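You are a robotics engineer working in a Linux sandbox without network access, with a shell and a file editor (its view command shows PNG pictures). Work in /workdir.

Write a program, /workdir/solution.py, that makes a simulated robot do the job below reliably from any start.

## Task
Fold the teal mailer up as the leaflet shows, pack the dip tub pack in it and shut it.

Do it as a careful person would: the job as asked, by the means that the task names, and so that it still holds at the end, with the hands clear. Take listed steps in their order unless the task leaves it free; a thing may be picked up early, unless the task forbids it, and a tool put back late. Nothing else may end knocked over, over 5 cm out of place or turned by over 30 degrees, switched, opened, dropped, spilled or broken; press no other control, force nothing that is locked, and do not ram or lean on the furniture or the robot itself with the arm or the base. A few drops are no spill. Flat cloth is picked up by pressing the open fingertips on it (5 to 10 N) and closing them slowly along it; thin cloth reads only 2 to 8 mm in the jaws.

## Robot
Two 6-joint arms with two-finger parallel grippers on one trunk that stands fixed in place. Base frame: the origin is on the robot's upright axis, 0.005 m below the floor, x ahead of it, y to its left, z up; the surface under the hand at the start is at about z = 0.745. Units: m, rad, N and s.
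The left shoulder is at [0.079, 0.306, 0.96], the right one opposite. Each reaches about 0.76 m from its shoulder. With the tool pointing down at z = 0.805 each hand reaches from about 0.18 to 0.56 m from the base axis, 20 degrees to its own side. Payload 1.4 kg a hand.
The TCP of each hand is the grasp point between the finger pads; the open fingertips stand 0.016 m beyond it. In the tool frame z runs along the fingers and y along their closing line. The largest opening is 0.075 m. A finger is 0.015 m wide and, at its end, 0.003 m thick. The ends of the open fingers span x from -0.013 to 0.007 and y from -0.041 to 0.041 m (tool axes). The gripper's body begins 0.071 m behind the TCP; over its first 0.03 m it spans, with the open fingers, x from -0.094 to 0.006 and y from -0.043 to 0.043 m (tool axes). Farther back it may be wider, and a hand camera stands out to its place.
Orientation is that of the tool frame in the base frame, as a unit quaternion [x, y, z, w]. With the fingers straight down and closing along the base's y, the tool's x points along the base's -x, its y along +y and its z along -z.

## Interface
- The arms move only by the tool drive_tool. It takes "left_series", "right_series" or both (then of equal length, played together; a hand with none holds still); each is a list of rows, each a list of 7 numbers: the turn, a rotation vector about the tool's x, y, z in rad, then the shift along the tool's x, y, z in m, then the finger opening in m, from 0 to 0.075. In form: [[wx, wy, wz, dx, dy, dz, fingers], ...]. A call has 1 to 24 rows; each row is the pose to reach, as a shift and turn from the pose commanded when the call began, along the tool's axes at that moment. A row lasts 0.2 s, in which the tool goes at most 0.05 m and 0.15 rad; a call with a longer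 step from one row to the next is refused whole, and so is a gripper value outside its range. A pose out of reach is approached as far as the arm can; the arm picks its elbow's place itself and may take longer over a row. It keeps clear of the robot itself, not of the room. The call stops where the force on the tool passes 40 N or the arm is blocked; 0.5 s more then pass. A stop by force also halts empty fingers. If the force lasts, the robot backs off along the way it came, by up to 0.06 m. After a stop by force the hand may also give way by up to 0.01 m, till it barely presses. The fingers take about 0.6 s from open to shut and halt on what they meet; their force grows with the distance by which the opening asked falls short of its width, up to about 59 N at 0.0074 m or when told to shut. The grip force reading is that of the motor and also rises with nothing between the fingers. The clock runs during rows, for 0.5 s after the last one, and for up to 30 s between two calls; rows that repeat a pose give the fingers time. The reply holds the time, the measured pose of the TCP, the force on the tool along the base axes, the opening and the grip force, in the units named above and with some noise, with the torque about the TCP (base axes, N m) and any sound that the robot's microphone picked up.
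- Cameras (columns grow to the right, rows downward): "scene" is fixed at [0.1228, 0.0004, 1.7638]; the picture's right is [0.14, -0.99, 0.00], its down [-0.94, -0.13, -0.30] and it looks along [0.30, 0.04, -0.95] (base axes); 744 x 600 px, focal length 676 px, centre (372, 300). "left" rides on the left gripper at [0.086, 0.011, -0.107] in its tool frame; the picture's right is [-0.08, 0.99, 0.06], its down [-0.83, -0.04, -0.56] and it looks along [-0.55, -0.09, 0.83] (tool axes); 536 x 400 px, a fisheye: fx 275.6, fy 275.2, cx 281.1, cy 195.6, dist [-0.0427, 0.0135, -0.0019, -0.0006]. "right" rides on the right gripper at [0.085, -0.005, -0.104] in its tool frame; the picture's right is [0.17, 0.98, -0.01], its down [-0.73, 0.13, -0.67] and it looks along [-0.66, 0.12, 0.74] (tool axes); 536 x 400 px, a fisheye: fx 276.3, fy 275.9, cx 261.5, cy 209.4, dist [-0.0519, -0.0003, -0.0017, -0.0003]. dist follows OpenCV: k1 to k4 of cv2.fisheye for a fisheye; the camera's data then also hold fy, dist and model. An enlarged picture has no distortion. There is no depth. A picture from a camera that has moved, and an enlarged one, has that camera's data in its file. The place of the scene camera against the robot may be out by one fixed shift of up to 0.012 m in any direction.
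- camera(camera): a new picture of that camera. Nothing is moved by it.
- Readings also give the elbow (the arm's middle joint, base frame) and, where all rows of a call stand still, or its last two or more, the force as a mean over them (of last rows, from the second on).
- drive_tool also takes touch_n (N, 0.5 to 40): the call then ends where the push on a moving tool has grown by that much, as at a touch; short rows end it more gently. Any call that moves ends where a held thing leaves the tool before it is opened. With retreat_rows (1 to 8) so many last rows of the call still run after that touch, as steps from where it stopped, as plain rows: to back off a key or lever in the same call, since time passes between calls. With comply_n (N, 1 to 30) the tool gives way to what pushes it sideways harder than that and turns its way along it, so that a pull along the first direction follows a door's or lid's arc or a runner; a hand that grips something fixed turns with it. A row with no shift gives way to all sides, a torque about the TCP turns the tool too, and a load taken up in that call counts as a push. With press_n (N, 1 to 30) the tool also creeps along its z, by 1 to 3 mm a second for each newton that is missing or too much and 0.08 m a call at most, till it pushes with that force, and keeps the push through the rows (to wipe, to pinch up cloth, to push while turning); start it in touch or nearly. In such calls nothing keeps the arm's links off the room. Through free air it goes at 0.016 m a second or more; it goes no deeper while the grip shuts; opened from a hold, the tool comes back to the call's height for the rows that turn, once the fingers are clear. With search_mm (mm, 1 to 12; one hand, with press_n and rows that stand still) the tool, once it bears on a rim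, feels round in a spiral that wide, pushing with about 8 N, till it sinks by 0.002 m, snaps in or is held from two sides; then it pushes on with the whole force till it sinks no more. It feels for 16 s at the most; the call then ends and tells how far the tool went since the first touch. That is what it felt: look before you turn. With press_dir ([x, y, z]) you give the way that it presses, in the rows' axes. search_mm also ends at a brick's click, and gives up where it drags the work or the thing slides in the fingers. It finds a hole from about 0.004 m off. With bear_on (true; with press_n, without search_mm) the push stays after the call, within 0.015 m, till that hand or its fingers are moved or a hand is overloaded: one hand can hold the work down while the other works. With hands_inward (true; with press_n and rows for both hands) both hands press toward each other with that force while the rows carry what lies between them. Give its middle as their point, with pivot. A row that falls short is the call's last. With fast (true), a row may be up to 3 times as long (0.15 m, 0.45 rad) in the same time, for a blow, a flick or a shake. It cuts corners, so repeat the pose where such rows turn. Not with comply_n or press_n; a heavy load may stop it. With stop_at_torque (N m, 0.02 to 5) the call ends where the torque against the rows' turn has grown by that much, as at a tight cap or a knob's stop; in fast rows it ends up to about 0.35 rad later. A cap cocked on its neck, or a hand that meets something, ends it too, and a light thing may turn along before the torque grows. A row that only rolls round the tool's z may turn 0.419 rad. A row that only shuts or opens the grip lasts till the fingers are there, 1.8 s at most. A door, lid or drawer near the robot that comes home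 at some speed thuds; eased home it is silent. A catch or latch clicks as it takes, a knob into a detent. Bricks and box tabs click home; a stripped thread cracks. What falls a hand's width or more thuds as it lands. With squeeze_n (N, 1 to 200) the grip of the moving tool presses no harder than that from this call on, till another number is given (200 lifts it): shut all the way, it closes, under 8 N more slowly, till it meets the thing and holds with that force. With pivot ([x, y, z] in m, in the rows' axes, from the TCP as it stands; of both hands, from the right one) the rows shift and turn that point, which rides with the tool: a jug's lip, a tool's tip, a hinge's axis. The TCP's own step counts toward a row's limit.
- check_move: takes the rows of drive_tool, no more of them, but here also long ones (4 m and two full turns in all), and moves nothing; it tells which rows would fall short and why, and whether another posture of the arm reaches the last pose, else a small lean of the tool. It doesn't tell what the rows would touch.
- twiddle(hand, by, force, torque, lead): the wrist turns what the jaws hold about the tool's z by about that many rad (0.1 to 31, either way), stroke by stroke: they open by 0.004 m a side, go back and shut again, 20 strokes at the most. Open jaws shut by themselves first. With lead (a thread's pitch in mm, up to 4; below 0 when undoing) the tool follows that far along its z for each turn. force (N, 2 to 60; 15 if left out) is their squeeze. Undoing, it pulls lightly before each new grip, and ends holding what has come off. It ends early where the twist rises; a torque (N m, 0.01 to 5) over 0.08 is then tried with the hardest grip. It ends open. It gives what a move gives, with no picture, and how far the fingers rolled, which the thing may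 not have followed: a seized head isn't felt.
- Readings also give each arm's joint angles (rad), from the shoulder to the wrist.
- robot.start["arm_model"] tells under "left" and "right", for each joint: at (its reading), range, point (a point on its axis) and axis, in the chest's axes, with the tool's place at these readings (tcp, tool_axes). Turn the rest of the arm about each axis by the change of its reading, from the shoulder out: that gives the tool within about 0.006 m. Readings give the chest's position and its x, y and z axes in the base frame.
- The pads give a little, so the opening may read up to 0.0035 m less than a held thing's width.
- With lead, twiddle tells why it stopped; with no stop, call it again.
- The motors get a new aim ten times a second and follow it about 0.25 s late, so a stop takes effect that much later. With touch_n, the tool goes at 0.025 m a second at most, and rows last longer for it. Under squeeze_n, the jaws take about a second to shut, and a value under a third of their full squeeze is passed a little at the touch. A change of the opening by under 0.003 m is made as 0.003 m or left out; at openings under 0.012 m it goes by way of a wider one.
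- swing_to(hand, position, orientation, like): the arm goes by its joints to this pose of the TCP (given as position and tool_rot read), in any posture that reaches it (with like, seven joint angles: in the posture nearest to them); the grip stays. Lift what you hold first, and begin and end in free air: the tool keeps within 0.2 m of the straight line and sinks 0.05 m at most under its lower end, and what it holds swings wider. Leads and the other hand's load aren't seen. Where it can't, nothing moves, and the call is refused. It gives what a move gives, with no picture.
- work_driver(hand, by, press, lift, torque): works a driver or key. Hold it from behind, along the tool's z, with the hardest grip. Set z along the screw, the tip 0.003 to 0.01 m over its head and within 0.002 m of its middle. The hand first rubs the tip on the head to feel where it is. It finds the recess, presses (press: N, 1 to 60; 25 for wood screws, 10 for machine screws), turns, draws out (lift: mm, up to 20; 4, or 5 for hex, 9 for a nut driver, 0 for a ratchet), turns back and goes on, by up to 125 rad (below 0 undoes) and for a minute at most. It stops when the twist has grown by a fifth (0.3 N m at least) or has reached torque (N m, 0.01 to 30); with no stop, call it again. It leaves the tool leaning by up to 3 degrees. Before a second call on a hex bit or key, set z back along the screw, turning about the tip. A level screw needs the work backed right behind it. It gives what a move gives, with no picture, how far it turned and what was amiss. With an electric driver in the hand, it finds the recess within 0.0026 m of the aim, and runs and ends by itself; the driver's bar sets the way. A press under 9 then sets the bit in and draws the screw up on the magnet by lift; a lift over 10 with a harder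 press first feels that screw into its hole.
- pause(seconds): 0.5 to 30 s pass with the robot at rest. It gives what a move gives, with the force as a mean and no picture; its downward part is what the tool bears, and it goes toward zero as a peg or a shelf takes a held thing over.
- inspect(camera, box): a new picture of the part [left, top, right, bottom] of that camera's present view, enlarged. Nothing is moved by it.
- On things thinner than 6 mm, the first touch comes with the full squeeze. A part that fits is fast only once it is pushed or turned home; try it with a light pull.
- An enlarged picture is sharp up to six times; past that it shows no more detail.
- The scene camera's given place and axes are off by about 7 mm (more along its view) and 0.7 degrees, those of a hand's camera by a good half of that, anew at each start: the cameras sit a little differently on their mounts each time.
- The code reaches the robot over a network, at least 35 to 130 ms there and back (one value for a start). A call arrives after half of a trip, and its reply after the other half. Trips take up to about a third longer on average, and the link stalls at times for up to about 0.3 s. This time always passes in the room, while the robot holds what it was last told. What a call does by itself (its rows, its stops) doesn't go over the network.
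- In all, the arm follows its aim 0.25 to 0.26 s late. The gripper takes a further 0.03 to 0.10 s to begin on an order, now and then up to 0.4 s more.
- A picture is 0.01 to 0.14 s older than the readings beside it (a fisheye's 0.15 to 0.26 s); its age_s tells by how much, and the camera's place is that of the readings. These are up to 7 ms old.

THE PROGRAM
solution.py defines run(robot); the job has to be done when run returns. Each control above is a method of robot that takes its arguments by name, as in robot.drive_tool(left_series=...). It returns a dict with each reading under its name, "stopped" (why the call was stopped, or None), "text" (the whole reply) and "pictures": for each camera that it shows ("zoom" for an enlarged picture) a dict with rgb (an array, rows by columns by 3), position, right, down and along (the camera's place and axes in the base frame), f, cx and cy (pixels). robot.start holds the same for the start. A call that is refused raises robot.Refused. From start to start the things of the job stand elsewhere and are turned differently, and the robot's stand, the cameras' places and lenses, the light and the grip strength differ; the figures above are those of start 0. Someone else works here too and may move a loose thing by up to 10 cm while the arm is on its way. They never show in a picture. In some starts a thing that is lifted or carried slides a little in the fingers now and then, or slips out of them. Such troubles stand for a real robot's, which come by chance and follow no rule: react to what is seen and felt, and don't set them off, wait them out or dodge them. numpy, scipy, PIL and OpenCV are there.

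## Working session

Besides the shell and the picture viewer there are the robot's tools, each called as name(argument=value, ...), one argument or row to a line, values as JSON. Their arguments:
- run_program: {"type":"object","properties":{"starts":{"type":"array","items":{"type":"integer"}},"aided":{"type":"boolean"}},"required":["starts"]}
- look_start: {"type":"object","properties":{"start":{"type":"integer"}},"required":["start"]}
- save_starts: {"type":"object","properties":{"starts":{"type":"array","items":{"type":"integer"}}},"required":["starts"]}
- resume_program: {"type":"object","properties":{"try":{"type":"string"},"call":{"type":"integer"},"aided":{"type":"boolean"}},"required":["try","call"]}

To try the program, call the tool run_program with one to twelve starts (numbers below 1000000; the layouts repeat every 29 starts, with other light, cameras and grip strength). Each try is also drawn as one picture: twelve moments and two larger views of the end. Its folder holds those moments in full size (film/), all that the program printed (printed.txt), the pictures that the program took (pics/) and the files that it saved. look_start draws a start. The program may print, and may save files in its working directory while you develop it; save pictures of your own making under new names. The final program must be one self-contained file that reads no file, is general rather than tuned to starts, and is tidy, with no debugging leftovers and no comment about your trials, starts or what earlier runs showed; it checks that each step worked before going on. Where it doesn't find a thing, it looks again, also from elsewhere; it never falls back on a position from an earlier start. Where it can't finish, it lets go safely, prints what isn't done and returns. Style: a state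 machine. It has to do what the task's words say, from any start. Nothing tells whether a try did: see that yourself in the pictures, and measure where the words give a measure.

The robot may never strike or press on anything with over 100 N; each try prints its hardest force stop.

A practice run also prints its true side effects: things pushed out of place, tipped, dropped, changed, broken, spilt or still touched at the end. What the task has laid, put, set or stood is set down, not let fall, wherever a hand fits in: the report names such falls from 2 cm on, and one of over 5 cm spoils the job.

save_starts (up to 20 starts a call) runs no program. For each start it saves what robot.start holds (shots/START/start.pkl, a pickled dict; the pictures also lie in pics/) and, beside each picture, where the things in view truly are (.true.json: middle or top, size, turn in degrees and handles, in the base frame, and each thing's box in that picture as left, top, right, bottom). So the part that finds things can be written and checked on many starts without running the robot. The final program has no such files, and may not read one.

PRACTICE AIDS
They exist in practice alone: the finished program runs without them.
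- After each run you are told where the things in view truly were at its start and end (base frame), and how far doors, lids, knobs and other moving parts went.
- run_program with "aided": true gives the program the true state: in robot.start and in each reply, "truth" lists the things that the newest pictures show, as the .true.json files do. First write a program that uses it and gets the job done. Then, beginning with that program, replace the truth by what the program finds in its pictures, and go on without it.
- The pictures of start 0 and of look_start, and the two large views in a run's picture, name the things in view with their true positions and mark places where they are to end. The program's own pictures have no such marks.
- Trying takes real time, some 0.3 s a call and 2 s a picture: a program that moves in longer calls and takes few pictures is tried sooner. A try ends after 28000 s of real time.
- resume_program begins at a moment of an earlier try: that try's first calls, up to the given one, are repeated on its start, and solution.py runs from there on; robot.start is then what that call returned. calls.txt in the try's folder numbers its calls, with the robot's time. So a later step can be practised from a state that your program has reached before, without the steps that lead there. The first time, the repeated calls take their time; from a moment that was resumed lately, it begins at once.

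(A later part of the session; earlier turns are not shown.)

```bash
cd /workdir && cat src/e_bench.py src/f_blank.py src/g_sides.py
```

```text
BALL = vec(0, 0, -5)
BOTH_WALLS = ('front', 'back')


def parts(side, *names):
    return [f'{side} {name}' for name in names]


class Bench:
    """The hands and eyes at the table, with the moves that many steps share."""

    def __init__(self, robot):
        self.robot, self.hands = robot, Hands(robot)
        self.eyes = Eyes(robot, self.hands)
        self.holds = dict.fromkeys(SIDES)

    @property
    def belief(self):
        return self.eyes.belief

    def box(self, side='right', panel='floor'):
        return Mailer(self.belief.values).frame(side, panel)

    def place(self, x, y, yaw, side='right'):
        """The frame that the mailer's floor would have at that place on the table."""
        table = table_frame(*self.belief['table'])
        return Frame(table.world([x, y, 1.5]), table.axes @ rot_z(yaw) * (SIGN[side], 1, 1))

    def where(self):
        """The place (x, y, yaw) of the floor's middle, were the floor flat on the table."""
        place = self.belief['place']
        return place - rot_z(place[2])[:, 1] * self.belief['size'][1]

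    def hand(self, side):
        """The floor's frame as seen from that side, a way to move that hand, and the mailer's size."""
        return self.box(side), partial(self.hands.move, side), *self.belief['size']

    def require(self, condition, complaint):
        if not condition:
            raise Trouble(complaint)

    def aside(self, side):
        """A point beside the mailer where the hand has room to turn."""
        x, y, _ = self.where()
        return self.place(max(x, 320), min(y, 120), -90, side).world([self.belief['size'][0] + 160, -30, 130])

    def turn_for(self, side, goal):
        """Bring the hand, beside the mailer, into the posture for a goal."""
        self.free(side)
        self.hands.move(side, goal._replace(point=self.aside(side), at=np.zeros(3), force=np.zeros(3), firm=LOOSE),
                        by_joints=True)

    def pinch(self, side, thing, widths=(1, 4.5), squeeze=200):
        self.hands.move(side, Goal(gap=0), Goal(), Goal(), squeeze_n=squeeze)
        self.holds[side] = thing
        self.check_grip(side, widths)

    def check_grip(self, side, widths=(1, 4.5)):
        self.require(widths[0] < self.hands.arms[side].gap < widths[1], f'the {side} hand has no {self.holds[side]}')

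    def let_go(self, side, spread=35, back=70):
        """Take the force off, open the jaws if they hold something, and back off."""
        arm, go = self.hands.arms[side], partial(self.hands.move, side)
        point, axes = self.hands.settle(side), arm.pose()[1]
        grips = arm.gap > arm.goal.gap + 1
        point, self.holds[side] = point + 15 * UP * (not grips), None
        go(Goal(), Goal(gap=min(75, arm.gap + spread * grips)), Goal(point, axes), Goal(point - back * axes[:, 2], axes))

    def free(self, side):
        if self.holds[side]:
            self.let_go(side)
            self.stand_by(side)

    def stand_by(self, side):
        self.hands.move(side, Goal(self.aside(side), at=np.zeros(3), firm=LOOSE))

    def hold_front(self, side, press=12, u=35, z=24):
        """Take the front wall from above, stand it upright and press it on the table."""
        def grip(angle, out=0, gap=None, force=0):
            R = rot_x(90 - angle)
            point = vec(u, -w, 0) + R @ (z * UP - out * down(20)[:, 2])
            return self.box(side)(point, R @ down(20), gap, -force * UP, firm=EXACT)

        if self.holds[side] != 'front wall':
            _, go, a, w, H = self.hand(side)
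            self.free(OTHER[side])
            self.turn_for(side, grip(80, gap=40))
            self.eyes.look()
            angle = self.belief['front']
            go(grip(angle, H + 10))
            go(grip(angle), step=15)
            self.pinch(side, 'front wall')
            go(grip(angle, force=press / 2), grip(90, force=press))
            self.belief.fold('front', 89, self.belief.slop['front'])

    def hold_side(self, side):
        """Take a finished side wall from above."""
        def grip(z):
            return self.box(side)([a - RIM / 2, 0, z], rot_x(35) @ aim(0, 90), 35, firm=IN_PLANE)

        if self.holds[side] != 'side wall':
            _, go, a, w, H = self.hand(side)
            self.turn_for(side, grip(H))
            self.eyes.look()
            go(grip(H + 25))
            go(grip(25), step=10)
            self.pinch(side, 'side wall', (7, 12))
            self.hands.settle(side)
            go(Goal(axes=self.hands.arms[side].pose()[1], force=-5 * UP, firm=EXACT))

    def awkwardness(self, side, goal):
        """How many degrees the arm falls short of a goal's orientation; large if it misses the point."""
        arm = self.hands.arms[side]
        q, unmet = arm.solve(goal, EASY_POSTURE)
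        return np.degrees(np.linalg.norm(log_rot(goal.axes.T @ arm.pose(q)[1]))) + 20 * max(0, unmet - 3)


class BlankSteps(Bench):
    """From the flat blank to standing front and back walls."""

    VIEWPOINTS = (((200, -30, 170), aim(0, 86)), ((160, 40, 140), aim(-10, 55, -45)), ((170, -20, 90), aim(15, 35)),
                  ((120, -70, 120), aim(70, 45)), ((130, -40, 110), down(20)))

    def survey(self):
        """Find the blank, the pack and the leaflet, and calibrate both arms on the blank."""
        x, y, _ = self.where()
        pairs = []
        for point, axes in self.VIEWPOINTS:
            self.hands.go({side: [self.place(np.clip(x, 340, 400), min(y, 150), -90, side)(point, axes, 75)]
                           for side in SIDES}, by_joints=True)
            self.hands.wait(0.5)
            pairs.append([self.eyes.view(side) for side in SIDES])
        self.eyes.calibrate(pairs)
        self.look_around()
        self.leaflet = self.eyes.leaflet()
        a, w, H = self.belief['size']
        x = self.where()[0]
        self.blank_x = max(x - H, min(np.clip(x, 300, 420), self.leaflet[:, 0, 0].min() - 3 * w - 2 * H))
        self.box_x = max(x - H, np.clip(x, 375, 420))
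        self.surveyed = True

    def look_around(self):
        """Clear the scene camera's view and find the mailer and the pack."""
        self.hands.go({side: [self.place(260, 0, -90, side)([430, 0, 200], aim(30, 70))] for side in SIDES}, by_joints=True)
        self.eyes.find()
        self.pack = self.eyes.pack(self.eyes.overview)

    def is_aligned(self):
        return np.all(np.abs(self.where() - (self.blank_x, 70, -92)) < (20, 30, 5))

    def align(self):
        """Drag the blank, with a fingertip on each side, to where both hands can work on it."""
        a, w, H = self.belief['size']
        start, target = self.where(), vec(self.blank_x, 70, -92)
        spots = {'left': a + H / 2, 'right': np.interp(start[1], (100, 300), (a - 25, a + 1.5 * H))}

        def touch(side, t, z, force=0):
            here, ahead = (self.place(*(start + (target - start) * s), side).world([spots[side], 0, z]) for s in (t, t + 0.1))
            frame = self.place(0, 0, -90, side)
            pull = 0.4 * unit(ahead - here) @ frame.axes * (t > 0)
            return frame(frame.local(here), down(20), 0, force * (pull - UP))

        self.hands.go({side: [touch(side, 0, 70)] for side in SIDES}, by_joints=True)
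        self.hands.go({side: [touch(side, 0, 15)] for side in SIDES})
        self.eyes.look()
        self.hands.go({side: [touch(side, 0, 3, 1), touch(side, 0, 3, 6)] for side in SIDES}, step=5)
        self.hands.go({side: [touch(side, t, 3, 6) for t in np.linspace(0.01, 1, 20)] for side in SIDES})
        for side in SIDES:
            self.hands.settle(side)
        self.hands.go({side: [Goal(), touch(side, 1, 70)] for side in SIDES})
        self.look_around()

    def fold_back(self):
        """Lift the blank by its right strip, take it over by its front and roll it about the back wall's hinge."""
        self.pinch_strip(self.ease_strip())
        self.hand_over()
        self.crease_back()

    def ease_strip(self):
        """Rub the right strip's edge up with the flat of the fingers; it then stays a little off the table."""
        left, go_left, a, w, H = self.hand('left')
        box, go, *_ = self.hand('right')
        end = a + 2 * H + RIM - 1.2
        self.hands.go({'left': [left([60, 0, 70], aim(20, 62), 0)], 'right': [box([end + 15, 0, 70], aim(0, 86), 0)]},
                      by_joints=True)
        self.hands.go({'left': [left([30, 0, 14])], 'right': [box([end + 12, 0, 20], aim(0, 86), firm=EXACT)]})
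        self.eyes.look()
        left, box = self.box('left'), self.box('right')
        go_left(left([30, 0, 2], force=-UP), step=3)
        self.hands.settle('left')
        go_left(Goal(force=-10 * UP))
        self.holds['left'] = 'floor'
        go(box([end + 7, 0, 5]))
        go(box([end + 6, 0, -2.5], force=-UP), box([end - 3, 0, -2.5], force=(-1.5, 0, -1)), step=3)
        self.hands.settle('right')
        go(box(force=(-3, 0, -0.5)))
        edge = box.local(self.hands.settle('right'))

        def rub(z, force):
            return box(edge + (-z * z / 150, 0, z), force=(-force, 0, 0))

        go(*[rub(z, 3) for z in (5, 10, 16, 21, 26)], step=3)
        self.hands.wait(4)
        go(*[rub(z, 2.5) for z in (21, 16, 10, 5)], rub(5, 0), box(edge + (10, 0, 5)), step=3)
        return edge

    def pinch_strip(self, edge):
        box, go, *_ = self.hand('right')

        def scoop(u, z, dip, force=(0, 0, 0)):
            axes = rot_y(-dip) @ aim(10, 0)
            return box(edge + (u, 0, z), axes, 16, force, finger(axes, -UP, 16))

        go(scoop(8, 25, 33), scoop(5, 6, 33))
        go(scoop(4, 1, 33, -UP), scoop(-14, 1, 33, (-1.5, 0, -1)), step=3)
        go(scoop(-22, 4, 29, (-1, 0, 0)), scoop(-28, 12, 24, (-0.5, 0, 0)), step=4)
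        go(box(edge + (-29, 0, 14), gap=0), squeeze_n=200)
        self.pinch('right', 'strip')
        self.let_go('left', back=40)
        self.hands.move('left', self.box('left')([300, -20, 150], aim(10, 20), 50))

    def hand_over(self):
        """Tilt the blank up on its far end, so that the left hand can fork over the front wall and the floor."""
        box, go, a, w, H = self.hand('right')
        tip, axes = self.hands.arms['right'].pose()
        tip, axes = box.local(tip) + (3, 0, -10), rot_y(16) @ box.axes.T @ axes
        heel = vec(-60, 3 * w + 2 * H - 9, 0)
        start = self.where()
        target = vec(np.interp(start[0], (300, 420), (310, 380)), 55, -112)

        def tilted(t, pitch, roll):
            flat = self.place(*(start + (target - start) * t))
            R = flat.axes @ rot_x(-pitch) @ rot_y(-roll)
            return Frame(flat.world(heel) - R @ heel, R)

        go(*[tilted(*stage)(tip, axes, firm=EXACT) for stage in ((0, 8, 14), (0.5, 30, 12), (1, 55, 10))], step=12)
        self.check_grip('right')
        self.belief.put(tilted(1, 54, 14), 12, 5)
        self.belief.fold(PANELS[1:], 0, 2)
        self.eyes.look()
        left, go_left, *_ = self.hand('left')
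        deep, axes = vec(15, 82 - w - H, 0), aim(80, 0, 180)
        go_left(left(deep - 130 * axes[:, 2] + (200, 0, 40), axes, 50), by_joints=True)
        go_left(left(deep - 110 * axes[:, 2], axes, firm=EXACT))
        go_left(left(deep), step=12)
        self.pinch('left', 'blank')
        self.let_go('right', spread=48)
        self.hands.move('right', self.place(330, 0, -90)([300, 0, 170], aim(10, 25)))
        self.belief.loosen('lift', (5, 2, 2))
        self.eyes.look()

    def crease_back(self):
        """Press the back wall's hinge on the table and fold the floor far over it, so that it keeps a right angle."""
        held, go, a, w, H = self.hand('left')
        tip, axes = self.hands.arms['left'].pose()
        hinge, beyond = vec(0, w, 0), vec(0, 2 * w + 2 * H - 9, 0)
        tip, axes = held.local(tip) - hinge, held.axes.T @ axes * (1, -1, 1)
        far = np.interp(self.blank_x, (300, 420), (0, 1))
        spot = vec(310, 80, -114) + far * vec(55, 85, 14)
        flat = self.place(*spot, 'left')

        def roll(angle, force=0, up=0, gap=0):
            point = hinge + rot_x(-angle) @ tip + beyond - rot_x(-up) @ beyond
            lean = np.interp(angle, (55, 100, 145), (55, 100, 84))
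            return flat(point, rot_x(-lean) @ axes, gap, -force * UP, finger(axes, -UP, gap), EXACT)

        go(roll(55, up=50), roll(55, 1, 35), roll(57, 1, 20), step=12)
        go(roll(60, 2, 8), *[roll(angle, 4) for angle in (62, 75, 90, 100)], step=8)
        self.check_grip('left')
        go(roll(100, 2), *[roll(100, 1.5, gap=gap) for gap in range(5, 76, 5)], step=8)
        go(*[roll(angle, 2, gap=75) for angle in (110, 120, 130, 142)], roll(147, 3, gap=75), step=8)
        self.hands.wait(12)
        go(*[roll(angle, 1, gap=75) for angle in (130, 115, 100, 85, 72)], step=8)
        self.let_go('left', back=110)
        self.hands.move('left', self.place(*spot, 'left')([200, 0, 220], down(30)))
        floor, turn = self.place(*spot), rot_x(-85)
        self.belief.put(Frame(floor.world(hinge - turn @ hinge), floor.axes @ turn), 10, 6)
        self.belief.fold('back', 85, 8)
        self.eyes.look()

    def fold_front(self):
        """Take the front wall from above, bring the floor down at the work place and fold the wall up from it."""
        _, go, a, w, H = self.hand('left')
        start, target = self.where(), vec(self.box_x, 0, -90)
        near = vec(min(self.box_x, self.blank_x + 35), -15, -90)
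        pitch = self.belief['lift'][1]
        lean = pitch + self.belief['front']

        def grip(place, pitch, lean, force=0, up=0, out=0, gap=0):
            R = rot_x(90 - lean)
            point = vec(50, w, up) + rot_x(-pitch) @ (0, -2 * w, 0) + R @ (18 * UP - out * down(20)[:, 2])
            return self.place(*place, 'left')(point, R @ down(20), gap, -force * UP, firm=EXACT)

        self.stand_by('right')
        go(grip(start, pitch, lean, out=H + 5, gap=50))
        go(grip(start, pitch, lean, gap=50), step=15)
        self.pinch('left', 'front wall')
        go(grip(start, 80, 80, up=18), grip(near - (30, 0, 0), 72, 72, up=22), grip(near, 55, 55), step=15)
        go(*[grip(near, *stage) for stage in ((40, 58, 1), (22, 65, 2), (5, 75, 2))], grip(target, 0, 80, 1), step=8)
        go(grip(target, 0, 95, 6), grip(target, 0, 112, 6), step=8)
        self.hands.wait(5)
        go(grip(target, 0, 90, 12))
        self.check_grip('left')
        self.belief.put(self.place(*target), 8, 3)
        self.belief.fold(BOTH_WALLS, (90, 72), 8)
        self.eyes.look()


class SideSteps(Bench):
    """The ears and the rolled side walls."""

    def fold_ear(self, side, wall):
        """Sweep an ear far into the box with a fingertip, so that it springs back to a right angle."""
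        k = 1 if wall == 'back' else -1
        first, height, radii = {'back': (-40, 20, (28, 24, 32)), 'front': (-15, 32, (28, 33, 38))}[wall]
        headings = {'back': ((0, 60, 140), (-5, 0, 45)), 'front': ((0, 90, 140), (50, 25, 15))}[wall]
        push = {'back': vec(0, -1, 0), 'front': vec(0.4, 1.4, 0)}[wall]
        _, go, a, w, H = self.hand(side)

        def sweep(angle, force=0, radius=None, z=height + (H - 54) * (k < 0)):
            R = rot_z(-k * angle)
            point = vec(a - 3, k * w, z) + R @ (radius or np.interp(angle, (30, 90, 150), radii), 6.5 * k, 0)
            return self.box(side)(point, aim(np.interp(angle, *headings), 45), 0, force * R @ push, BALL)

        self.hold_front(OTHER[side])
        self.turn_for(side, sweep(first))
        self.eyes.look()
        go(sweep(first / 2, radius=w + 20, z=H + 25), sweep(first / 2, radius=w + 20), sweep(first, radius=34))
        go(*[sweep(angle, 0.5) for angle in (0, 30, 60, 90)], *[sweep(angle, 1.2) for angle in (115, 135, 155)], step=8)
        self.hands.wait(8)
        go(*[sweep(angle) for angle in (125, 100, 70)], sweep(60, radius=70, z=H + 25), step=15)
        self.stand_by(side)
        self.belief.fold(f'{side} {wall} ear', 95, 6)
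        self.eyes.look()

    def raise_strip(self, side):
        """Tip the box to get a finger under a side strip, and crease the strip so that it stays off the table."""
        _, go, a, w, H = self.hand(side)
        other, length = OTHER[side], 2 * H + RIM
        self.hold_front(other)
        self.turn_for(side, self.under(side, 0, 0))
        self.eyes.look()
        box, hold = self.box(side), self.hands.arms[other].goal
        go(box([a + length + 30, -20, 60], aim(15, 35)), box([a + length + 14, -20, 6]))
        self.hands.move(other, Goal(), Goal(hold.point + 35 * UP), step=10)
        go(box([a + length - 15, -20, 5]), step=8)
        self.hands.move(other, Goal(hold.point), hold, step=10)
        go(*[self.under(side, angle, 2 * H - 9 - angle / 10, -20) for angle in (12, 30, 50, 62)], step=10)
        go(*[self.under(side, angle, 2 * H + out, -20) for angle, out in ((45, -14), (15, -12), (15, 25), (40, 35))], step=12)
        self.belief.fold(f'{side} outer', 24, 6)
        self.eyes.look()

    def under(self, side, angle, radius, v=0, dip=35):
        """The goal with a fingertip under a side strip that stands at that angle."""
        point = vec(self.belief['size'][0], v, 0) + rot_y(-angle) @ (radius, 0, -4)
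        return self.box(side)(point, aim(15, dip), 0)

    def hold_ears(self, side):
        """Lay the flat of the fingers on both ears of a side, which stands the front and back walls upright."""
        _, go, a, w, H = self.hand(side)
        top = 0.705 * H + (0.295 * H - 3.5) * 28 / (w - 4.5)

        def lay(angle, up=0, force=0):
            point = vec(a - 6, w - 17.5, 7 + up) + rot_x(angle - 90) @ (0, 18.5 - w, top)
            return self.box(side)(point, aim(22, 32, -8), 0, -force * UP, vec(-11.5, 0, -28), EXACT)

        if self.holds[side] != 'ears':
            self.hold_front(OTHER[side])
            self.turn_for(side, lay(90))
            self.eyes.look()
            back = self.belief['back']
            go(lay(back, 35))
            go(lay(back, 5), lay(back, 0, 0.5), lay((back + 90) / 2, 0, 1), lay(90, 0, 1), lay(90, 0, 5), step=4)
            self.holds[side] = 'ears'
            self.free(OTHER[side])
            self.belief.fold(BOTH_WALLS, 88, 8)

    def roll_side(self, side):
        """Stand a side strip up, roll it over the ears with open jaws, and press its tabs into the floor."""
        other = OTHER[side]
        if other in self.locked:
            self.hold_side(other)
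        else:
            self.hold_ears(other)
        self.turn_for(side, self.under(side, 0, 0))
        self.eyes.look()
        box, go, a, w, H = self.hand(side)

        def curl(angle, gap, dip, force=0, outer=90, off=0):
            axes, R = rot_x(40) @ aim(0, dip), rot_y(90 - outer - angle)
            point = vec(a, 0, 0) + rot_y(90 - outer) @ (-3 * min(1, angle / 90), 0, H) + R @ (3 + off, 0, 30)
            return box(point, axes, gap, R @ (-force, 0, 0), finger(axes, (-1, 0, 0), gap), IN_PLANE)

        def straddle(z, gap, dip=92, force=0):
            axes = rot_x(40) @ aim(0, dip)
            return box([a + 1.5, 0, z], axes, gap, -force * UP, finger(axes, (1, 0, 0), gap), IN_PLANE)

        outer, rim, inner = (self.belief[hinge] for hinge in parts(side, 'outer', 'rim', 'inner'))
        if rim + inner < 45:
            go(self.under(side, 8, 2 * H + 25, -20))
            go(self.under(side, 12, 2 * H - 10, -20), self.under(side, 30, 2 * H - 12, -13), self.under(side, 50, 2 * H - 14, -7),
               self.under(side, 70, H + 36, 0, 42), curl(-20, 15, 50), curl(0, 30, 55, 1), step=8)
            go(curl(30, 40, 60, 2), curl(60, 40, 65, 2), step=6)
        else:
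            go(curl(rim + inner, 55, 45, outer=outer, off=45))
            go(curl(rim + inner, 55, 45, outer=outer, off=3), curl(92, 48, 55, outer=70, off=2), step=8)
        go(curl(90, 40, 68, 2), curl(112, 36, 75, 2), curl(135, 30, 82, 2), step=6)
        go(straddle(H - 32, 28, 88, 2), straddle(H - 40, 28, 90, 2), step=5)
        self.hands.wait(3)
        self.belief.fold(parts(side, 'outer', 'rim', 'inner'), 50, 8)
        clicks = self.hands.clicks
        go(*[straddle(H - 40, gap) for gap in (22, 16, 10)], squeeze_n=200)
        self.pinch(side, 'side wall', (7, 12))
        go(Goal(), Goal(), squeeze_n=9)
        for force in (16, 22, 28):
            if self.hands.clicks < clicks + 2:
                self.hands.settle(side)
                go(Goal(force=-force * UP))
        self.require(self.hands.clicks > clicks, f'the tabs of the {side} wall did not click')
        self.locked.add(side)
        self.belief.fold(parts(side, 'front ear', 'back ear', 'outer', 'rim', 'inner'), (90, 90, 90, 80, 100), 0.5)
        self.belief.fold(BOTH_WALLS, 89, 2)
        self.hands.settle(side)
        go(Goal(axes=self.hands.arms[side].pose()[1], force=-5 * UP, firm=EXACT), squeeze_n=200)
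```

```bash
cd /workdir && cat src/h_pack.py src/i_lid.py src/j_job.py src/z_dbg.py; cat lg.sh mk.py
```

```text
class PackSteps(Bench):
    """Handling the dip tub pack, which the right hand takes across its middle."""

    GRIP = vec(0, 0, 16)
    GRIP_WIDTHS = (34, 54)

    def pack_corners(self, place, margin=0):
        return place[:2] + vec((1, 1), (1, -1), (-1, 1), (-1, -1)) * (68 + margin, 24 + margin) @ rot_z(place[2])[:2, :2].T

    def is_clear(self, place, margin=0):
        """Whether the pack, at that place, leaves the hands and the mailer room."""
        corners = self.pack_corners(place, margin)
        return corners[:, 0].min() > self.box_x + 95 and corners[:, 1].max() < -160

    def grasp(self, place, up=0, firm=IN_PLANE):
        return self.place(*place)(self.GRIP + up * UP, down(20), firm=firm)

    def handier(self, place, firm=IN_PLANE):
        """How awkward the grasp at a place is, and the place turned the way round that suits the hand."""
        turned = [place + (0, 0, turn) for turn in (0, 180)]
        return min(((self.awkwardness('right', self.grasp(p, firm=firm)) + 3 * np.sin(np.radians(p[2])), p) for p in turned),
                   key=lambda option: option[0])

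    def find_pack(self):
        """Look for the pack from above, then with the right hand's camera from several places."""
        for side in SIDES:
            self.free(side)
        self.look_around()
        for x, y in ((300, -350), (420, -300), (420, -150)):
            if self.pack is None:
                self.hands.move('right', self.place(x, y, -90)([0, 0, 260], aim(0, 80), 75), by_joints=True)
                self.pack = self.eyes.pack(self.eyes.view('right'))
        self.require(self.pack is not None, 'the pack is not to be seen')

    def take_pack(self, firm):
        """Grasp the pack; returns its place and the tool's axes in its frame."""
        go = partial(self.hands.move, 'right')
        place = self.handier(self.pack, firm)[1]
        go(self.grasp(place, 85, firm)._replace(gap=75), by_joints=True)
        seen = self.eyes.pack(self.eyes.view('right'))
        self.pack = None
        self.require(seen is not None and np.linalg.norm(seen[:2] - place[:2]) < 25, 'the pack is not where it was')
        place = vec(*seen[:2], place[2] + (seen[2] - place[2] + 90) % 180 - 90)
        go(self.grasp(place, 45, firm), self.grasp(place, 0, firm), step=12)
        self.pinch('right', 'pack', self.GRIP_WIDTHS, squeeze=12)
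        return place, self.place(*place).axes.T @ self.hands.arms['right'].goal.axes

    def set_pack_down(self, goal):
        self.hands.move('right', goal._replace(force=-1.5 * UP), step=10)
        self.hands.move('right', Goal(gap=self.hands.arms['right'].gap + 16), Goal(), Goal(goal.point + 75 * UP, firm=LOOSE))
        self.holds['right'] = None

    def park_pack(self):
        """Set the pack down where it is out of the way and easy to take."""
        spots = [vec(self.box_x + x, y, yaw) for x in range(130, 200, 10) for y in (-215, -235, -255)
                 for yaw in range(-180, -89, 15)]
        spot = min((spot for spot in spots if self.is_clear(spot, 8)), key=lambda spot: (
            self.awkwardness('right', self.grasp(spot)) - spot[1] / 10
            + sum(max(0, 45 + cv2.pointPolygonTest(self.leaflet, corner, True)) for corner in self.pack_corners(spot))))
        self.take_pack(vec(90, 10, 600))
        self.hands.move('right', Goal(self.hands.arms['right'].goal.point + 15 * UP, force=UP))
        self.hands.move('right', self.grasp(spot, 15)._replace(force=UP), step=20)
        self.check_grip('right', self.GRIP_WIDTHS)
        self.set_pack_down(self.grasp(spot))
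        self.look_around()

    def is_packed(self):
        """Whether the pack lies within the walls."""
        box = self.box()
        corners = (self.pack_corners(self.pack, -8) - box.origin[:2]) @ box.axes[:2, :2]
        return np.all(np.abs(corners) < self.belief['size'][:2])

    def put_pack_in(self):
        _, go, a, w, H = self.hand('right')
        _, axes = self.take_pack(IN_PLANE)

        def carry(u, v, z):
            return self.box()(self.GRIP + (u, v, z), axes, force=UP, firm=EXACT)

        go(Goal(self.hands.arms['right'].goal.point + 15 * UP, force=UP), carry(a + 110, -15, 15), step=20)
        self.eyes.look()
        self.check_grip('right', self.GRIP_WIDTHS)
        go(carry(a + 90, -15, H + 14), carry(20, -12, H + 14), carry(0, -3, H + 10), step=20)
        self.check_grip('right', self.GRIP_WIDTHS)
        self.set_pack_down(carry(0, 0, 3))
        go(self.box()([a + 30, -40, 120]))
        self.stand_by('right')
        self.look_around()


class LidSteps(Bench):
    """The flap, the wings and shutting the lid."""

    def fold_flap(self):
        """Pinch the flap from above and twist it toward the front."""
        self.hold_side('right')
        _, go, a, w, H = self.hand('left')

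        def grip(lid, flap, radius=16, gap=0, force=0, u=50):
            R = rot_x(self.belief['back'] - 90 + lid)
            point = vec(u, w, H) + R @ ((2 * w - 3) * UP + radius * rot_x(flap) @ UP)
            return self.box('left')(point, R @ rot_x(flap) @ down(25), gap, R @ (0, force, 0), firm=IN_PLANE)

        self.turn_for('left', grip(0, 0, gap=50))
        self.eyes.look()
        lid, flap = self.belief['lid'], self.belief['flap']
        go(grip(lid, flap, 25, 50, u=a + 130)._replace(firm=LOOSE), grip(lid, flap, 30, 50, u=a + 15))
        go(grip(lid, flap, gap=50), step=12)
        self.pinch('left', 'flap')
        go(*[grip(lid, flap, force=1) for lid, flap in ((0, 20), (-5, 50), (-10, 75), (-15, 100))], step=8)
        self.hands.wait(6)
        go(grip(-5, 65), step=12)
        go(grip(-3, 60, gap=35), grip(-3, 60, 50, 35, u=a + 50))
        self.holds['left'] = None
        self.stand_by('left')
        self.belief.fold('flap', 56, 6)
        self.eyes.look()

    def fold_wing(self, side):
        """Push a wing in with one finger of the open jaws, then close them on it and the lid."""
        _, go, a, w, H = self.hand(side)

        def jaws(u, v, gap=50, force=(0, 0, 0), h=42):
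            return self.box(side)([a - 10.7 + u, w + v, H + h], aim(0, 20, -90), gap, force, vec(0, gap / 2, 0), EXACT)

        def sweep(angle, force):
            R = rot_z(-angle)
            return jaws(*(R @ (30, 3, 0))[:2], force=R @ (0, -force, 0), h=np.interp(angle, (30, 90), (34, 42)))

        self.hold_front(OTHER[side], 14)
        self.turn_for(side, sweep(0, 0))
        self.eyes.look()
        go(jaws(110, 28, h=34), jaws(28, 28, h=34))
        go(sweep(0, 2), step=8)
        self.hands.follow(side, [sweep(angle, 3) for angle in (20, 40, 60, 80, 100)], 3, step=8)
        go(sweep(115, 1.5), jaws(-25, -28, 50, (-1.5, 0, 0)), step=8)
        go(*[jaws(-25, v, gap, (-1, 0, 0)) for v, gap in ((-28, 30), (-19, 21), (-11, 13))], step=5)
        self.hands.wait(8)
        go(jaws(-25, -19, 21), jaws(-25, -28, 30), jaws(-20, -30), jaws(60, -30), step=12)
        self.stand_by(side)
        self.belief.fold(f'{side} wing', 95, 6)
        self.eyes.look()

    def shut_lid(self):
        """Hold flap and lid in the V of the open jaws, swing them down till the flap is in, and press the lid home."""
        _, go, a, w, H = self.hand('right')

        def tuck(lid, flap, gap=33, force=0, up=0, u=0):
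            R = rot_x(lid)
            point = vec(u, w, H) + R @ ((2 * w - 3 + up) * UP + rot_x(flap) @ (0, 1.5, 29))
            axes = rot_x(max(0, lid - 25)) @ down(20)
            return self.box()(point, axes, gap, force * R @ (0, -0.2, -1), finger(down(20), (0, -1, 0), gap), IN_PLANE)

        def press(lid, lean, gap, force=0):
            point = vec(0, w, H) + rot_x(lid) @ (0, 2, 2 * w - 27)
            return self.box()(point, rot_x(lean) @ down(20), gap, -force * UP, finger(down(20), (0, 1, 0), gap), IN_PLANE)

        self.free('left')
        self.turn_for('right', tuck(0, 60, 40))
        self.eyes.look()
        flap = self.belief['flap']
        go(tuck(0, flap, 40, up=30, u=a + 130)._replace(firm=LOOSE), tuck(0, flap, 40, up=30))
        go(tuck(0, flap + 4, 40, 1), tuck(4, 88, 40, 2.5), tuck(12, 108, 36, 3.5), tuck(25, 113, force=3), step=8)
        go(tuck(40, 113, force=2.5), step=8)
        go(tuck(55, 113, force=2.5), step=8)
        go(tuck(62, 113, force=2.5), tuck(70, 112, force=2.5), step=8)
        go(press(71, 30, 33, 1), press(73, 10, 33, 1), press(75, 0, 33, 1), step=8)
        go(press(80, 0, 35, 1.5), press(90, 0, 0, 2), press(90, 0, 0, 6), step=5)
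        self.hands.wait(10)
        go(press(90, 0, 0), press(65, 0, 0), step=8)
        self.stand_by('right')
        self.belief.fold(['lid', 'flap', 'left wing', 'right wing'], 90, 4)
        self.eyes.look(10)


class Job(BlankSteps, SideSteps, PackSteps, LidSteps):
    """The state machine. Each state is one step, and the next is chosen from how the mailer looks after it."""

    TRIES = 4

    def __init__(self, robot):
        super().__init__(robot)
        self.surveyed, self.lost, self.pack, self.locked, self.tries = False, True, None, set(), Counter()

    def next_state(self):
        angle = self.belief
        if self.lost:
            return 'take_stock',
        if not self.surveyed:
            return 'survey',
        if angle['back'] < 45:
            if self.pack is None:
                return 'find_pack',
            if not self.is_clear(self.pack) or self.handier(self.pack)[0] > 20:
                return 'park_pack',
            return ('fold_back',) if self.is_aligned() else ('align',)
        if angle['lift'][1] > 30:
            return 'fold_front',
        open_sides = [side for side in ('right', 'left') if side not in self.locked]
        for side in open_sides:
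            for wall in BOTH_WALLS:
                if angle[f'{side} {wall} ear'] < 78:
                    return 'fold_ear', side, wall
            if angle[f'{side} outer'] < 14:
                return 'raise_strip', side
        if open_sides:
            return 'roll_side', open_sides[0]
        if angle['flap'] < 35:
            if self.pack is None or any(self.holds.values()):
                return 'find_pack',
            return ('fold_flap',) if self.is_packed() else ('put_pack_in',)
        for side in ('right', 'left'):
            if angle[f'{side} wing'] < 84:
                return 'fold_wing', side
        return ('shut_lid',) if angle['lid'] < 84 else None

    def take_stock(self):
        """Let go, move both hands away and find the mailer afresh."""
        for side in SIDES:
            if self.surveyed:
                self.let_go(side)
                self.stand_by(side)
            self.hands.park(side)
        self.eyes.find()
        self.pack, self.lost = self.eyes.pack(self.eyes.overview), False

    def step(self, state):
        self.tries[state] += 1
        try:
            getattr(self, state[0])(*state[1:])
        except (Trouble, self.robot.Refused) as trouble:
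            print(' '.join(state) + ':', trouble)
            self.lost = True

    def run(self):
        while (state := self.next_state()) and self.tries[state] < self.TRIES:
            self.step(state)
        print('Not done:', ' '.join(state)) if state else print('The mailer is folded, packed and shut.')


def run(robot):
    Job(robot).run()


import io, pickle, sys, time, traceback, zlib
LONG = dict(zip(PANELS[1:], ['front wall', 'back wall', 'lid', 'tuck flap'] + [f'{s} {p}' for s in SIDES for p in ('front ear', 'back ear', 'outer wall', 'wall top', 'inner wall', 'lid wing')]))
SHORT = dict(zip(PANELS[1:], ['F', 'B', 'lid', 'flap'] + [s + p for s in 'LR' for p in ('fe', 'be', 'o', 't', 'i', 'w')]))
class D: truth = {}; shown = {}; calls = 0; looks = 0; job = None; out = None; clock = 0; fails = 0
class Halt(BaseException): pass
def fmt(v, n=0): return ('[' + ' '.join(f'{x:.{n}f}' for x in v) + ']').replace('-0 ', '0 ').replace('-0]', '0]')
def log(*a):
    if D.out: print(*a, file=D.out, flush=True)
class Counted:
    def __init__(self, robot):
        self.r, self.start, self.Refused = robot, robot.start, robot.Refused; self.hear(robot.start)
    def hear(self, r):
        D.truth.update({t['name'].replace('teal mailer ', ''): t for t in r.get('truth') or []}); D.clock = r.get('clock', D.clock)
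        if r.get('heard'): log('   HEARD', r['heard'])
        if r.get('stopped'): log('   STOP', r['stopped'][:70])
    def __getattr__(self, name):
        def call(**k):
            D.calls += 1; r = getattr(self.r, name)(**k); self.hear(r)
            if name == 'check_move' and 'short' in r['text']: log('   CHECK', r['text'][:6] + r['text'][r['text'].find('('):][:80])
            return r
        return call
class Pk(pickle.Pickler):
    def persistent_id(self, o):
        if isinstance(o, Counted): return 'robot'
        if isinstance(o, type) and o.__module__ == __name__: return o.__name__
def dumps(o):
    f = io.BytesIO(); Pk(f).dump(o); return zlib.compress(f.getvalue(), 1)
def loads(b, robot=None):
    class U(pickle.Unpickler):
        def persistent_load(self, n): return robot if n == 'robot' else globals()[n]
    return U(io.BytesIO(zlib.decompress(b))).load()
def wrap(cls):
    def deco(f):
        old = getattr(cls, f.__name__); setattr(cls, f.__name__, lambda self, *a, **k: f(self, partial(old, self), *a, **k))
    return deco
@wrap(View)
def __init__(self, old, name, picture, arms, white):
    old(name, picture, arms, white); self.white = white
View.__getstate__ = lambda s: dict(s.__dict__, teal=None, red=None, rgb=cv2.imencode(*D.codec(s.rgb))[1])
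def _set(s, d):
    s.__dict__.update(d); s.rgb = cv2.imdecode(s.rgb, 1); s.teal, s.red = colours(s.rgb / s.white)
View.__setstate__ = _set
def caller():
    return next(f'{f.name}:{f.lineno}' for f in traceback.extract_stack()[-2::-1] if f.name not in ('go', 'move', '<lambda>', 'update', 'take_in', 'look', 'find', 'plan', '<dictcomp>'))
def truths():
    m = D.truth.get('teal mailer'); out = ''
    if not m: return ''
    now = np.r_[np.array(m['centre']) * 1000, m['yaw'], m['tilt']]
    if np.abs(now - D.shown.get('m', 0)).max() > 1.5: D.shown['m'] = now; out += 'm' + fmt(now) + ' '
    for h, n in LONG.items():
        if n in D.truth and abs(D.truth[n]['now'] - D.shown.get(n, 0)) > 1.9: D.shown[n] = D.truth[n]['now']; out += f"{SHORT[h]}={D.shown[n]:.0f} "
    return out
@wrap(Hands)
def go(self, old, goals, *a, **k):
    try: old(goals, *a, **k)
    finally:
        out = ''
        for s in goals:
            arm = self.arms[s]; F = D.job.place(*D.job.where(), s); tip, R = arm.pose()
            out += f"{s[0]}{fmt(F.local(tip + R @ arm.goal.at))} e{fmt(-arm.lag() @ F.axes)} F{fmt(arm.push() @ F.axes)} " + (f'g{arm.gap:.1f} ' if arm.gap > .3 else '')
            D.moves.append((caller(), s, arm.q, arm.command, arm.way, arm.goal.force))
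        log(' ', caller(), out + truths())
@wrap(Belief)
def update(self, old, views):
    D.looks += 1; t = time.time()
    if D.out: D.codec = lambda im: ('.png', im); open(f'look_{D.looks}.bin', 'wb').write(dumps((self, views, D.truth, caller())))
    ok = old(views); c = self.agreement(views, self.values).sum(1); m = D.truth.get('teal mailer'); out = ''
    if m: out = 'd' + fmt(Mailer(self.values).origins[0] - np.array(m['centre']) * 1000) + f" dyaw{self['place'][2] - m['yaw']:.0f} "
    if np.abs(self['lift']).max() > 1: out += 'lift' + fmt(self['lift']) + ' '
    for h, n in LONG.items():
        true = D.truth.get(n, {}).get('now')
        if true is None: out += f'{SHORT[h]}:{self[h]:.0f} ' * bool(abs(self[h]) > 4 and self.slop[h] > 1)
        elif abs(true - self[h]) > 3.5 or h in BOTH_WALLS and true > 5: out += f'{SHORT[h]}:{self[h]:.0f}/{true:.0f} '
    log(f'  LOOK{D.looks}', caller(), 'ok' if ok else 'BAD', f'{c[1]:.0f}/{c[0]:.0f}', fmt(self['place']), out, f'{time.time() - t:.0f}s')
    return ok
@wrap(Eyes)
def pack(self, old, view):
    p = old(view); t = D.truth.get('dip tub pack')
    log('  PACK', view.name, p is not None and fmt(p), t and fmt([*np.array(t['centre']) * 1000, t['yaw'], t['tilt']])); return p
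@wrap(Job)
def step(self, old, state):
    name = '_'.join(state); D.codec = lambda im: ('.png', im * 0)
    open(f'mark_{D.calls}.bin', 'wb').write(dumps((self, D.truth, D.calls, D.looks)))
    log(f'STATE {name} call {D.calls} t={D.clock:.0f} real={time.time() - D.t0:.0f}')
    if any(name.startswith(s) for s in HALT): raise Halt(name)
    lost = self.lost; old(state)
    if self.lost:
        D.fails += 1; log('FAILED', name)
        if D.fails > FAILS: raise Halt('failed ' + name)
_print = print
def print(*a, **k):
    _print(*a, **k)
    if not k: log('PRINT', *a)
def run(robot):
    D.out, D.moves, D.t0 = open('log.txt', 'w'), [], time.time(); robot = Counted(robot)
    if STATE:
        D.job, truth, D.calls, D.looks = loads(STATE, robot); D.truth = {**truth, **D.truth}
    else: D.job = Job(robot)
    try: D.job.run()
    except Halt as e: print('HALT', e)
    except Exception: print(traceback.format_exc()[-500:])
    pickle.dump(D.moves, open('moves.pkl', 'wb')); D.out.close()
# lg.sh RUN "STARTS" regex
for s in $2; do echo "# $s"; grep -E "$3" /workdir/runs/$1_start$s/log.txt | grep -v -E "^  (turn_for|stand_by|look_around|survey|let_go)" | sed -E 's/^ +//; s/  [0-9]+s$//; s/dyaw-?0 //; s/^(LOOK[0-9]+) [a-z_]+:[0-9]+/\1/; s/^[a-z_]+:[0-9]*([0-9]{2}) /\1 /' | cut -c1-140; done
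"""mk.py final | mk.py [halt=a,b] [fails=n] [state=runs/x/mark_n.bin]"""
import glob,sys,ast,time
o=dict(a.split('=') for a in sys.argv[1:] if '=' in a); final='final' in sys.argv
s='\n\n\n'.join(open(f).read().strip('\n') for f in sorted(glob.glob('/workdir/src/*.py')) if not(final and 'z_dbg' in f))+'\n'
if not final: s+=f"HALT = {[h for h in o.get('halt','').split(',') if h]}\nFAILS = {o.get('fails',0)}\nSTATE = {repr(open(o['state'],'rb').read()) if 'state' in o else None}\n"
ast.parse(s); open('/workdir/solution.py','w').write(s); print(time.strftime('%H:%M'),s.count('\n'),'lines')
```

```bash
cd /workdir && sh lg.sh 081 "1 11" 'crease_back|fold_front|STATE' | head -70
```

```text
# 1
STATE take_stock call 0 t=0 real=0
STATE survey call 4 t=3 real=5
STATE park_pack call 37 t=54 real=49
STATE fold_back call 59 t=89 real=80
88 l[66 -71 142] e[-1 2 5] F[0 1 -3] g2.2 m[349 69 855 -114 55] B=22 lid=14 
89 l[53 -21 80] e[-4 6 0] F[0 -1 -3] g2.2 m[378 53 788 -113 97] B=97 lid=1 
91 l[58 -29 79] e[1 -2 0] F[0 0 -1] g75.0 m[394 47 787 -113 117] F=4 B=113 lid=4 
92 l[48 12 39] e[3 -12 -3] F[0 1 -3] g75.0 m[413 41 777 -117 130] F=2 B=130 lid=1 
94 l[68 -71 73] e[2 -5 -4] F[0 1 0] g75.0 m[392 64 787 -124 75] B=75 
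96 l[254 -51 219] e[1 -1 -1] F[0 0 0] g75.0 
LOOK12 ok 699/728 [401 55 -123] d[0 -2 -5] dyaw1 lift[0 76 0] B:74/75
STATE fold_front call 135 t=200 real=254
16 l[69 7 171] e[-1 0 2] F[0 0 -1] g50.0 
17 l[51 20 116] e[1 -1 0] F[0 0 -1] g50.0 
19 l[-64 -4 100] e[-3 2 2] F[0 -1 1] g2.1 m[359 -18 779 -92 55] B=67 
20 l[-48 -9 20] e[1 4 3] F[0 0 -2] g2.1 m[379 -2 738 -91 1] F=77 
21 l[-41 1 17] e[2 6 0] F[0 0 -4] g2.1 m[383 -3 737 -91 0] F=110 
23 l[-45 -12 18] e[2 -1 0] F[0 0 -11] g2.1 m[377 2 737 -91 0] F=90 
LOOK13 ok 482/507 [427 0 -91] d[-1 -1 -4] F:88/90 B:68/68
STATE fold_ear_right_front call 155 t=225 real=295
STATE fold_ear_right_back call 173 t=251 real=343
STATE raise_strip_right call 190 t=278 real=396
STATE fold_ear_left_front call 210 t=298 real=442
STATE fold_ear_left_back call 246 t=350 real=531
STATE raise_strip_left call 263 t=378 real=590
STATE roll_side_right call 283 t=398 real=639
# 11
STATE take_stock call 0 t=0 real=0
STATE survey call 4 t=4 real=5
STATE park_pack call 38 t=57 real=52
STATE align call 59 t=88 real=80
STATE fold_back call 78 t=116 real=117
88 l[68 -74 166] e[-3 3 6] F[0 2 -4] g2.2 m[364 62 865 -114 54] F=0 B=21 lid=13 
89 l[54 -15 98] e[-5 9 2] F[0 -1 -5] g2.2 m[393 49 787 -113 97] B=96 lid=1 
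91 l[58 -24 96] e[0 0 1] F[0 0 -3] g74.7 m[409 42 786 -113 116] F=4 B=112 lid=4 
92 l[47 24 52] e[5 -15 -1] F[0 2 -4] g74.7 m[425 36 773 -114 133] F=-1 B=132 lid=0 
94 l[72 -74 90] e[3 -5 -3] F[0 0 -1] g74.7 m[387 58 786 -117 77] B=76 
96 l[257 -48 220] e[1 0 0] F[0 0 0] g74.7 
LOOK14 ok 703/740 [386 51 -117] d[-12 -1 0] lift[0 77 0] B:75/76
STATE fold_front call 155 t=229 real=292
16 l[72 10 185] e[-2 0 -2] F[0 0 1] g49.6 
17 l[51 27 126] e[1 1 2] F[0 0 -1] g49.6 
19 l[-49 1 107] e[-3 0 2] F[0 0 1] g1.9 m[368 -19 778 -91 56] B=66 
20 l[-32 1 22] e[1 6 4] F[0 0 -2] g2.2 m[394 -2 734 -91 2] F=76 
21 l[-27 12 17] e[1 9 1] F[0 0 -5] g1.9 m[397 -3 732 -90 0] F=110 
23 l[-29 -4 18] e[2 -1 0] F[0 0 -12] g1.9 m[389 4 732 -91 0] F=90 
LOOK15 ok 498/518 [431 2 -91] d[-13 -1 0] F:89/90 B:66/66
STATE fold_ear_right_front call 175 t=256 real=331
STATE fold_ear_right_back call 193 t=282 real=378
STATE raise_strip_right call 210 t=311 real=429
STATE fold_ear_left_front call 230 t=332 real=471
STATE fold_ear_left_back call 266 t=386 real=552
STATE raise_strip_left call 283 t=414 real=609
STATE roll_side_right call 303 t=436 real=654
```

```bash
cd /workdir
sh lg.sh 081 "1" 'fold_ear|hold_ears|roll_side|LOOK(1[4-9]|2)' | tail -48
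```

```text
LOOK2 ok 331/333 [355 70 -94] d[0 -3 -1] dyaw-1
STATE fold_ear_right_front call 155 t=225 real=295
LOOK14 ok 374/393 [426 -1 -91] d[-2 -2 -4] F:89/90 B:68/68
49 r[123 -67 31] e[-1 -1 -1] F[1 -1 1] 
50 r[59 -31 34] e[-2 -2 2] F[0 -1 0] m[379 3 737 -90 0] Rfe=162 
52 r[133 8 79] e[1 1 0] F[0 0 0] Rfe=97 
LOOK15 ok 383/408 [428 2 -90] d[-2 -2 -4] F:88/89 B:68/67
STATE fold_ear_right_back call 173 t=251 real=343
LOOK16 ok 482/506 [428 2 -90] d[-2 -1 -4] F:88/89 B:68/67
49 r[112 77 21] e[-2 -1 1] F[1 0 1] 
50 r[67 26 17] e[1 -6 -3] F[-1 2 0] B=55 Rbe=136 
52 r[133 -5 79] e[0 2 0] F[1 -1 1] B=57 Rbe=80 
LOOK17 ok 494/516 [429 2 -90] d[-1 -1 -4] F:88/89 B:58/57
LOOK18 ok 473/498 [429 2 -90] d[-1 -1 -4] F:88/89 B:58/57
LOOK19 ok 457/492 [425 1 -90] d[-1 -1 -4] F:89/90 B:59/58
STATE fold_ear_left_front call 210 t=298 real=442
LOOK20 ok 542/569 [434 0 -92] d[-2 -1 -5] F:64/63 B:59/59
LOOK21 ok 424/448 [436 2 -92] d[-1 -1 -4] F:89/89 B:60/60
49 l[124 -66 30] e[0 0 -1] F[0 0 0] 
50 l[60 -33 30] e[-1 -4 -1] F[-1 -1 0] Lfe=162 
52 l[133 8 80] e[-1 1 2] F[0 0 0] Lfe=96 
LOOK22 ok 466/491 [436 2 -92] d[-1 -1 -4] F:89/89 B:60/60
STATE fold_ear_left_back call 246 t=350 real=531
LOOK23 ok 505/522 [436 1 -92] d[0 -1 -4] F:89/89 B:60/60
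49 l[114 78 19] e[-1 0 -1] F[0 0 1] B=63 
50 l[65 27 18] e[-1 -4 -2] F[-1 2 -1] B=54 Lbe=136 
52 l[133 -6 78] e[0 0 0] F[0 0 1] B=57 Lbe=80 
LOOK24 ok 517/535 [436 2 -91] d[-1 -1 -4] dyaw1 F:89/89 B:58/57
LOOK25 ok 497/523 [436 1 -91] d[-1 -1 -4] dyaw1 F:89/89 B:58/57
LOOK26 ok 502/527 [436 0 -92] d[-1 -1 -4] F:89/89 B:59/58
STATE roll_side_right call 283 t=398 real=639
LOOK27 ok 484/514 [436 0 -92] d[-1 -1 -4] F:89/89 B:59/58
93 l[89 29 97] e[-1 -1 0] F[0 0 0] 
94 l[91 3 50] e[1 2 -2] F[0 -1 -4] B=78 Lbe=77 
LOOK28 ok 573/606 [436 0 -92] d[-1 -1 -4] F:88/89 B:79/78
21 r[226 -23 13] e[-1 -3 -2] F[0 0 0] 
22 r[97 -4 83] e[-2 -4 0] F[-1 1 -1] g30.1 m[382 5 738 -94 1] Lfe=101 Rbe=88 Ro=86 Rt=4 
24 r[70 -4 70] e[1 -4 -1] F[-2 1 -3] g39.8 m[382 7 737 -94 0] Lbe=80 Rbe=93 Ro=91 Rt=51 Ri=13 
28 r[65 8 43] e[-4 8 8] F[1 1 -4] g28.3 Ro=89 Rt=72 Ri=62 
29 r[93 6 18] e[-4 6 4] F[0 -1 -1] g28.3 Rfe=92 Rbe=89 Rt=68 Ri=88 
33 r[90 6 17] e[-7 5 4] F[1 -2 2] g9.8 m[382 11 737 -94 0] F=86 B=81 Lfe=103 Rfe=90 Rt=63 Ri=116 
35 r[91 6 17] e[-6 6 3] F[1 -2 2] g8.9 
39 r[92 2 12] e[1 -3 -5] F[0 -1 -14] g9.2 
39 r[92 1 3] e[0 -1 -9] F[1 -2 -16] g9.2 
39 r[95 -3 -3] e[3 -4 -6] F[0 0 -26] g9.3 
PRINT roll_side right: the tabs of the right wall did not click
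FAILED roll_side_right
PRINT HALT failed roll_side_right
```

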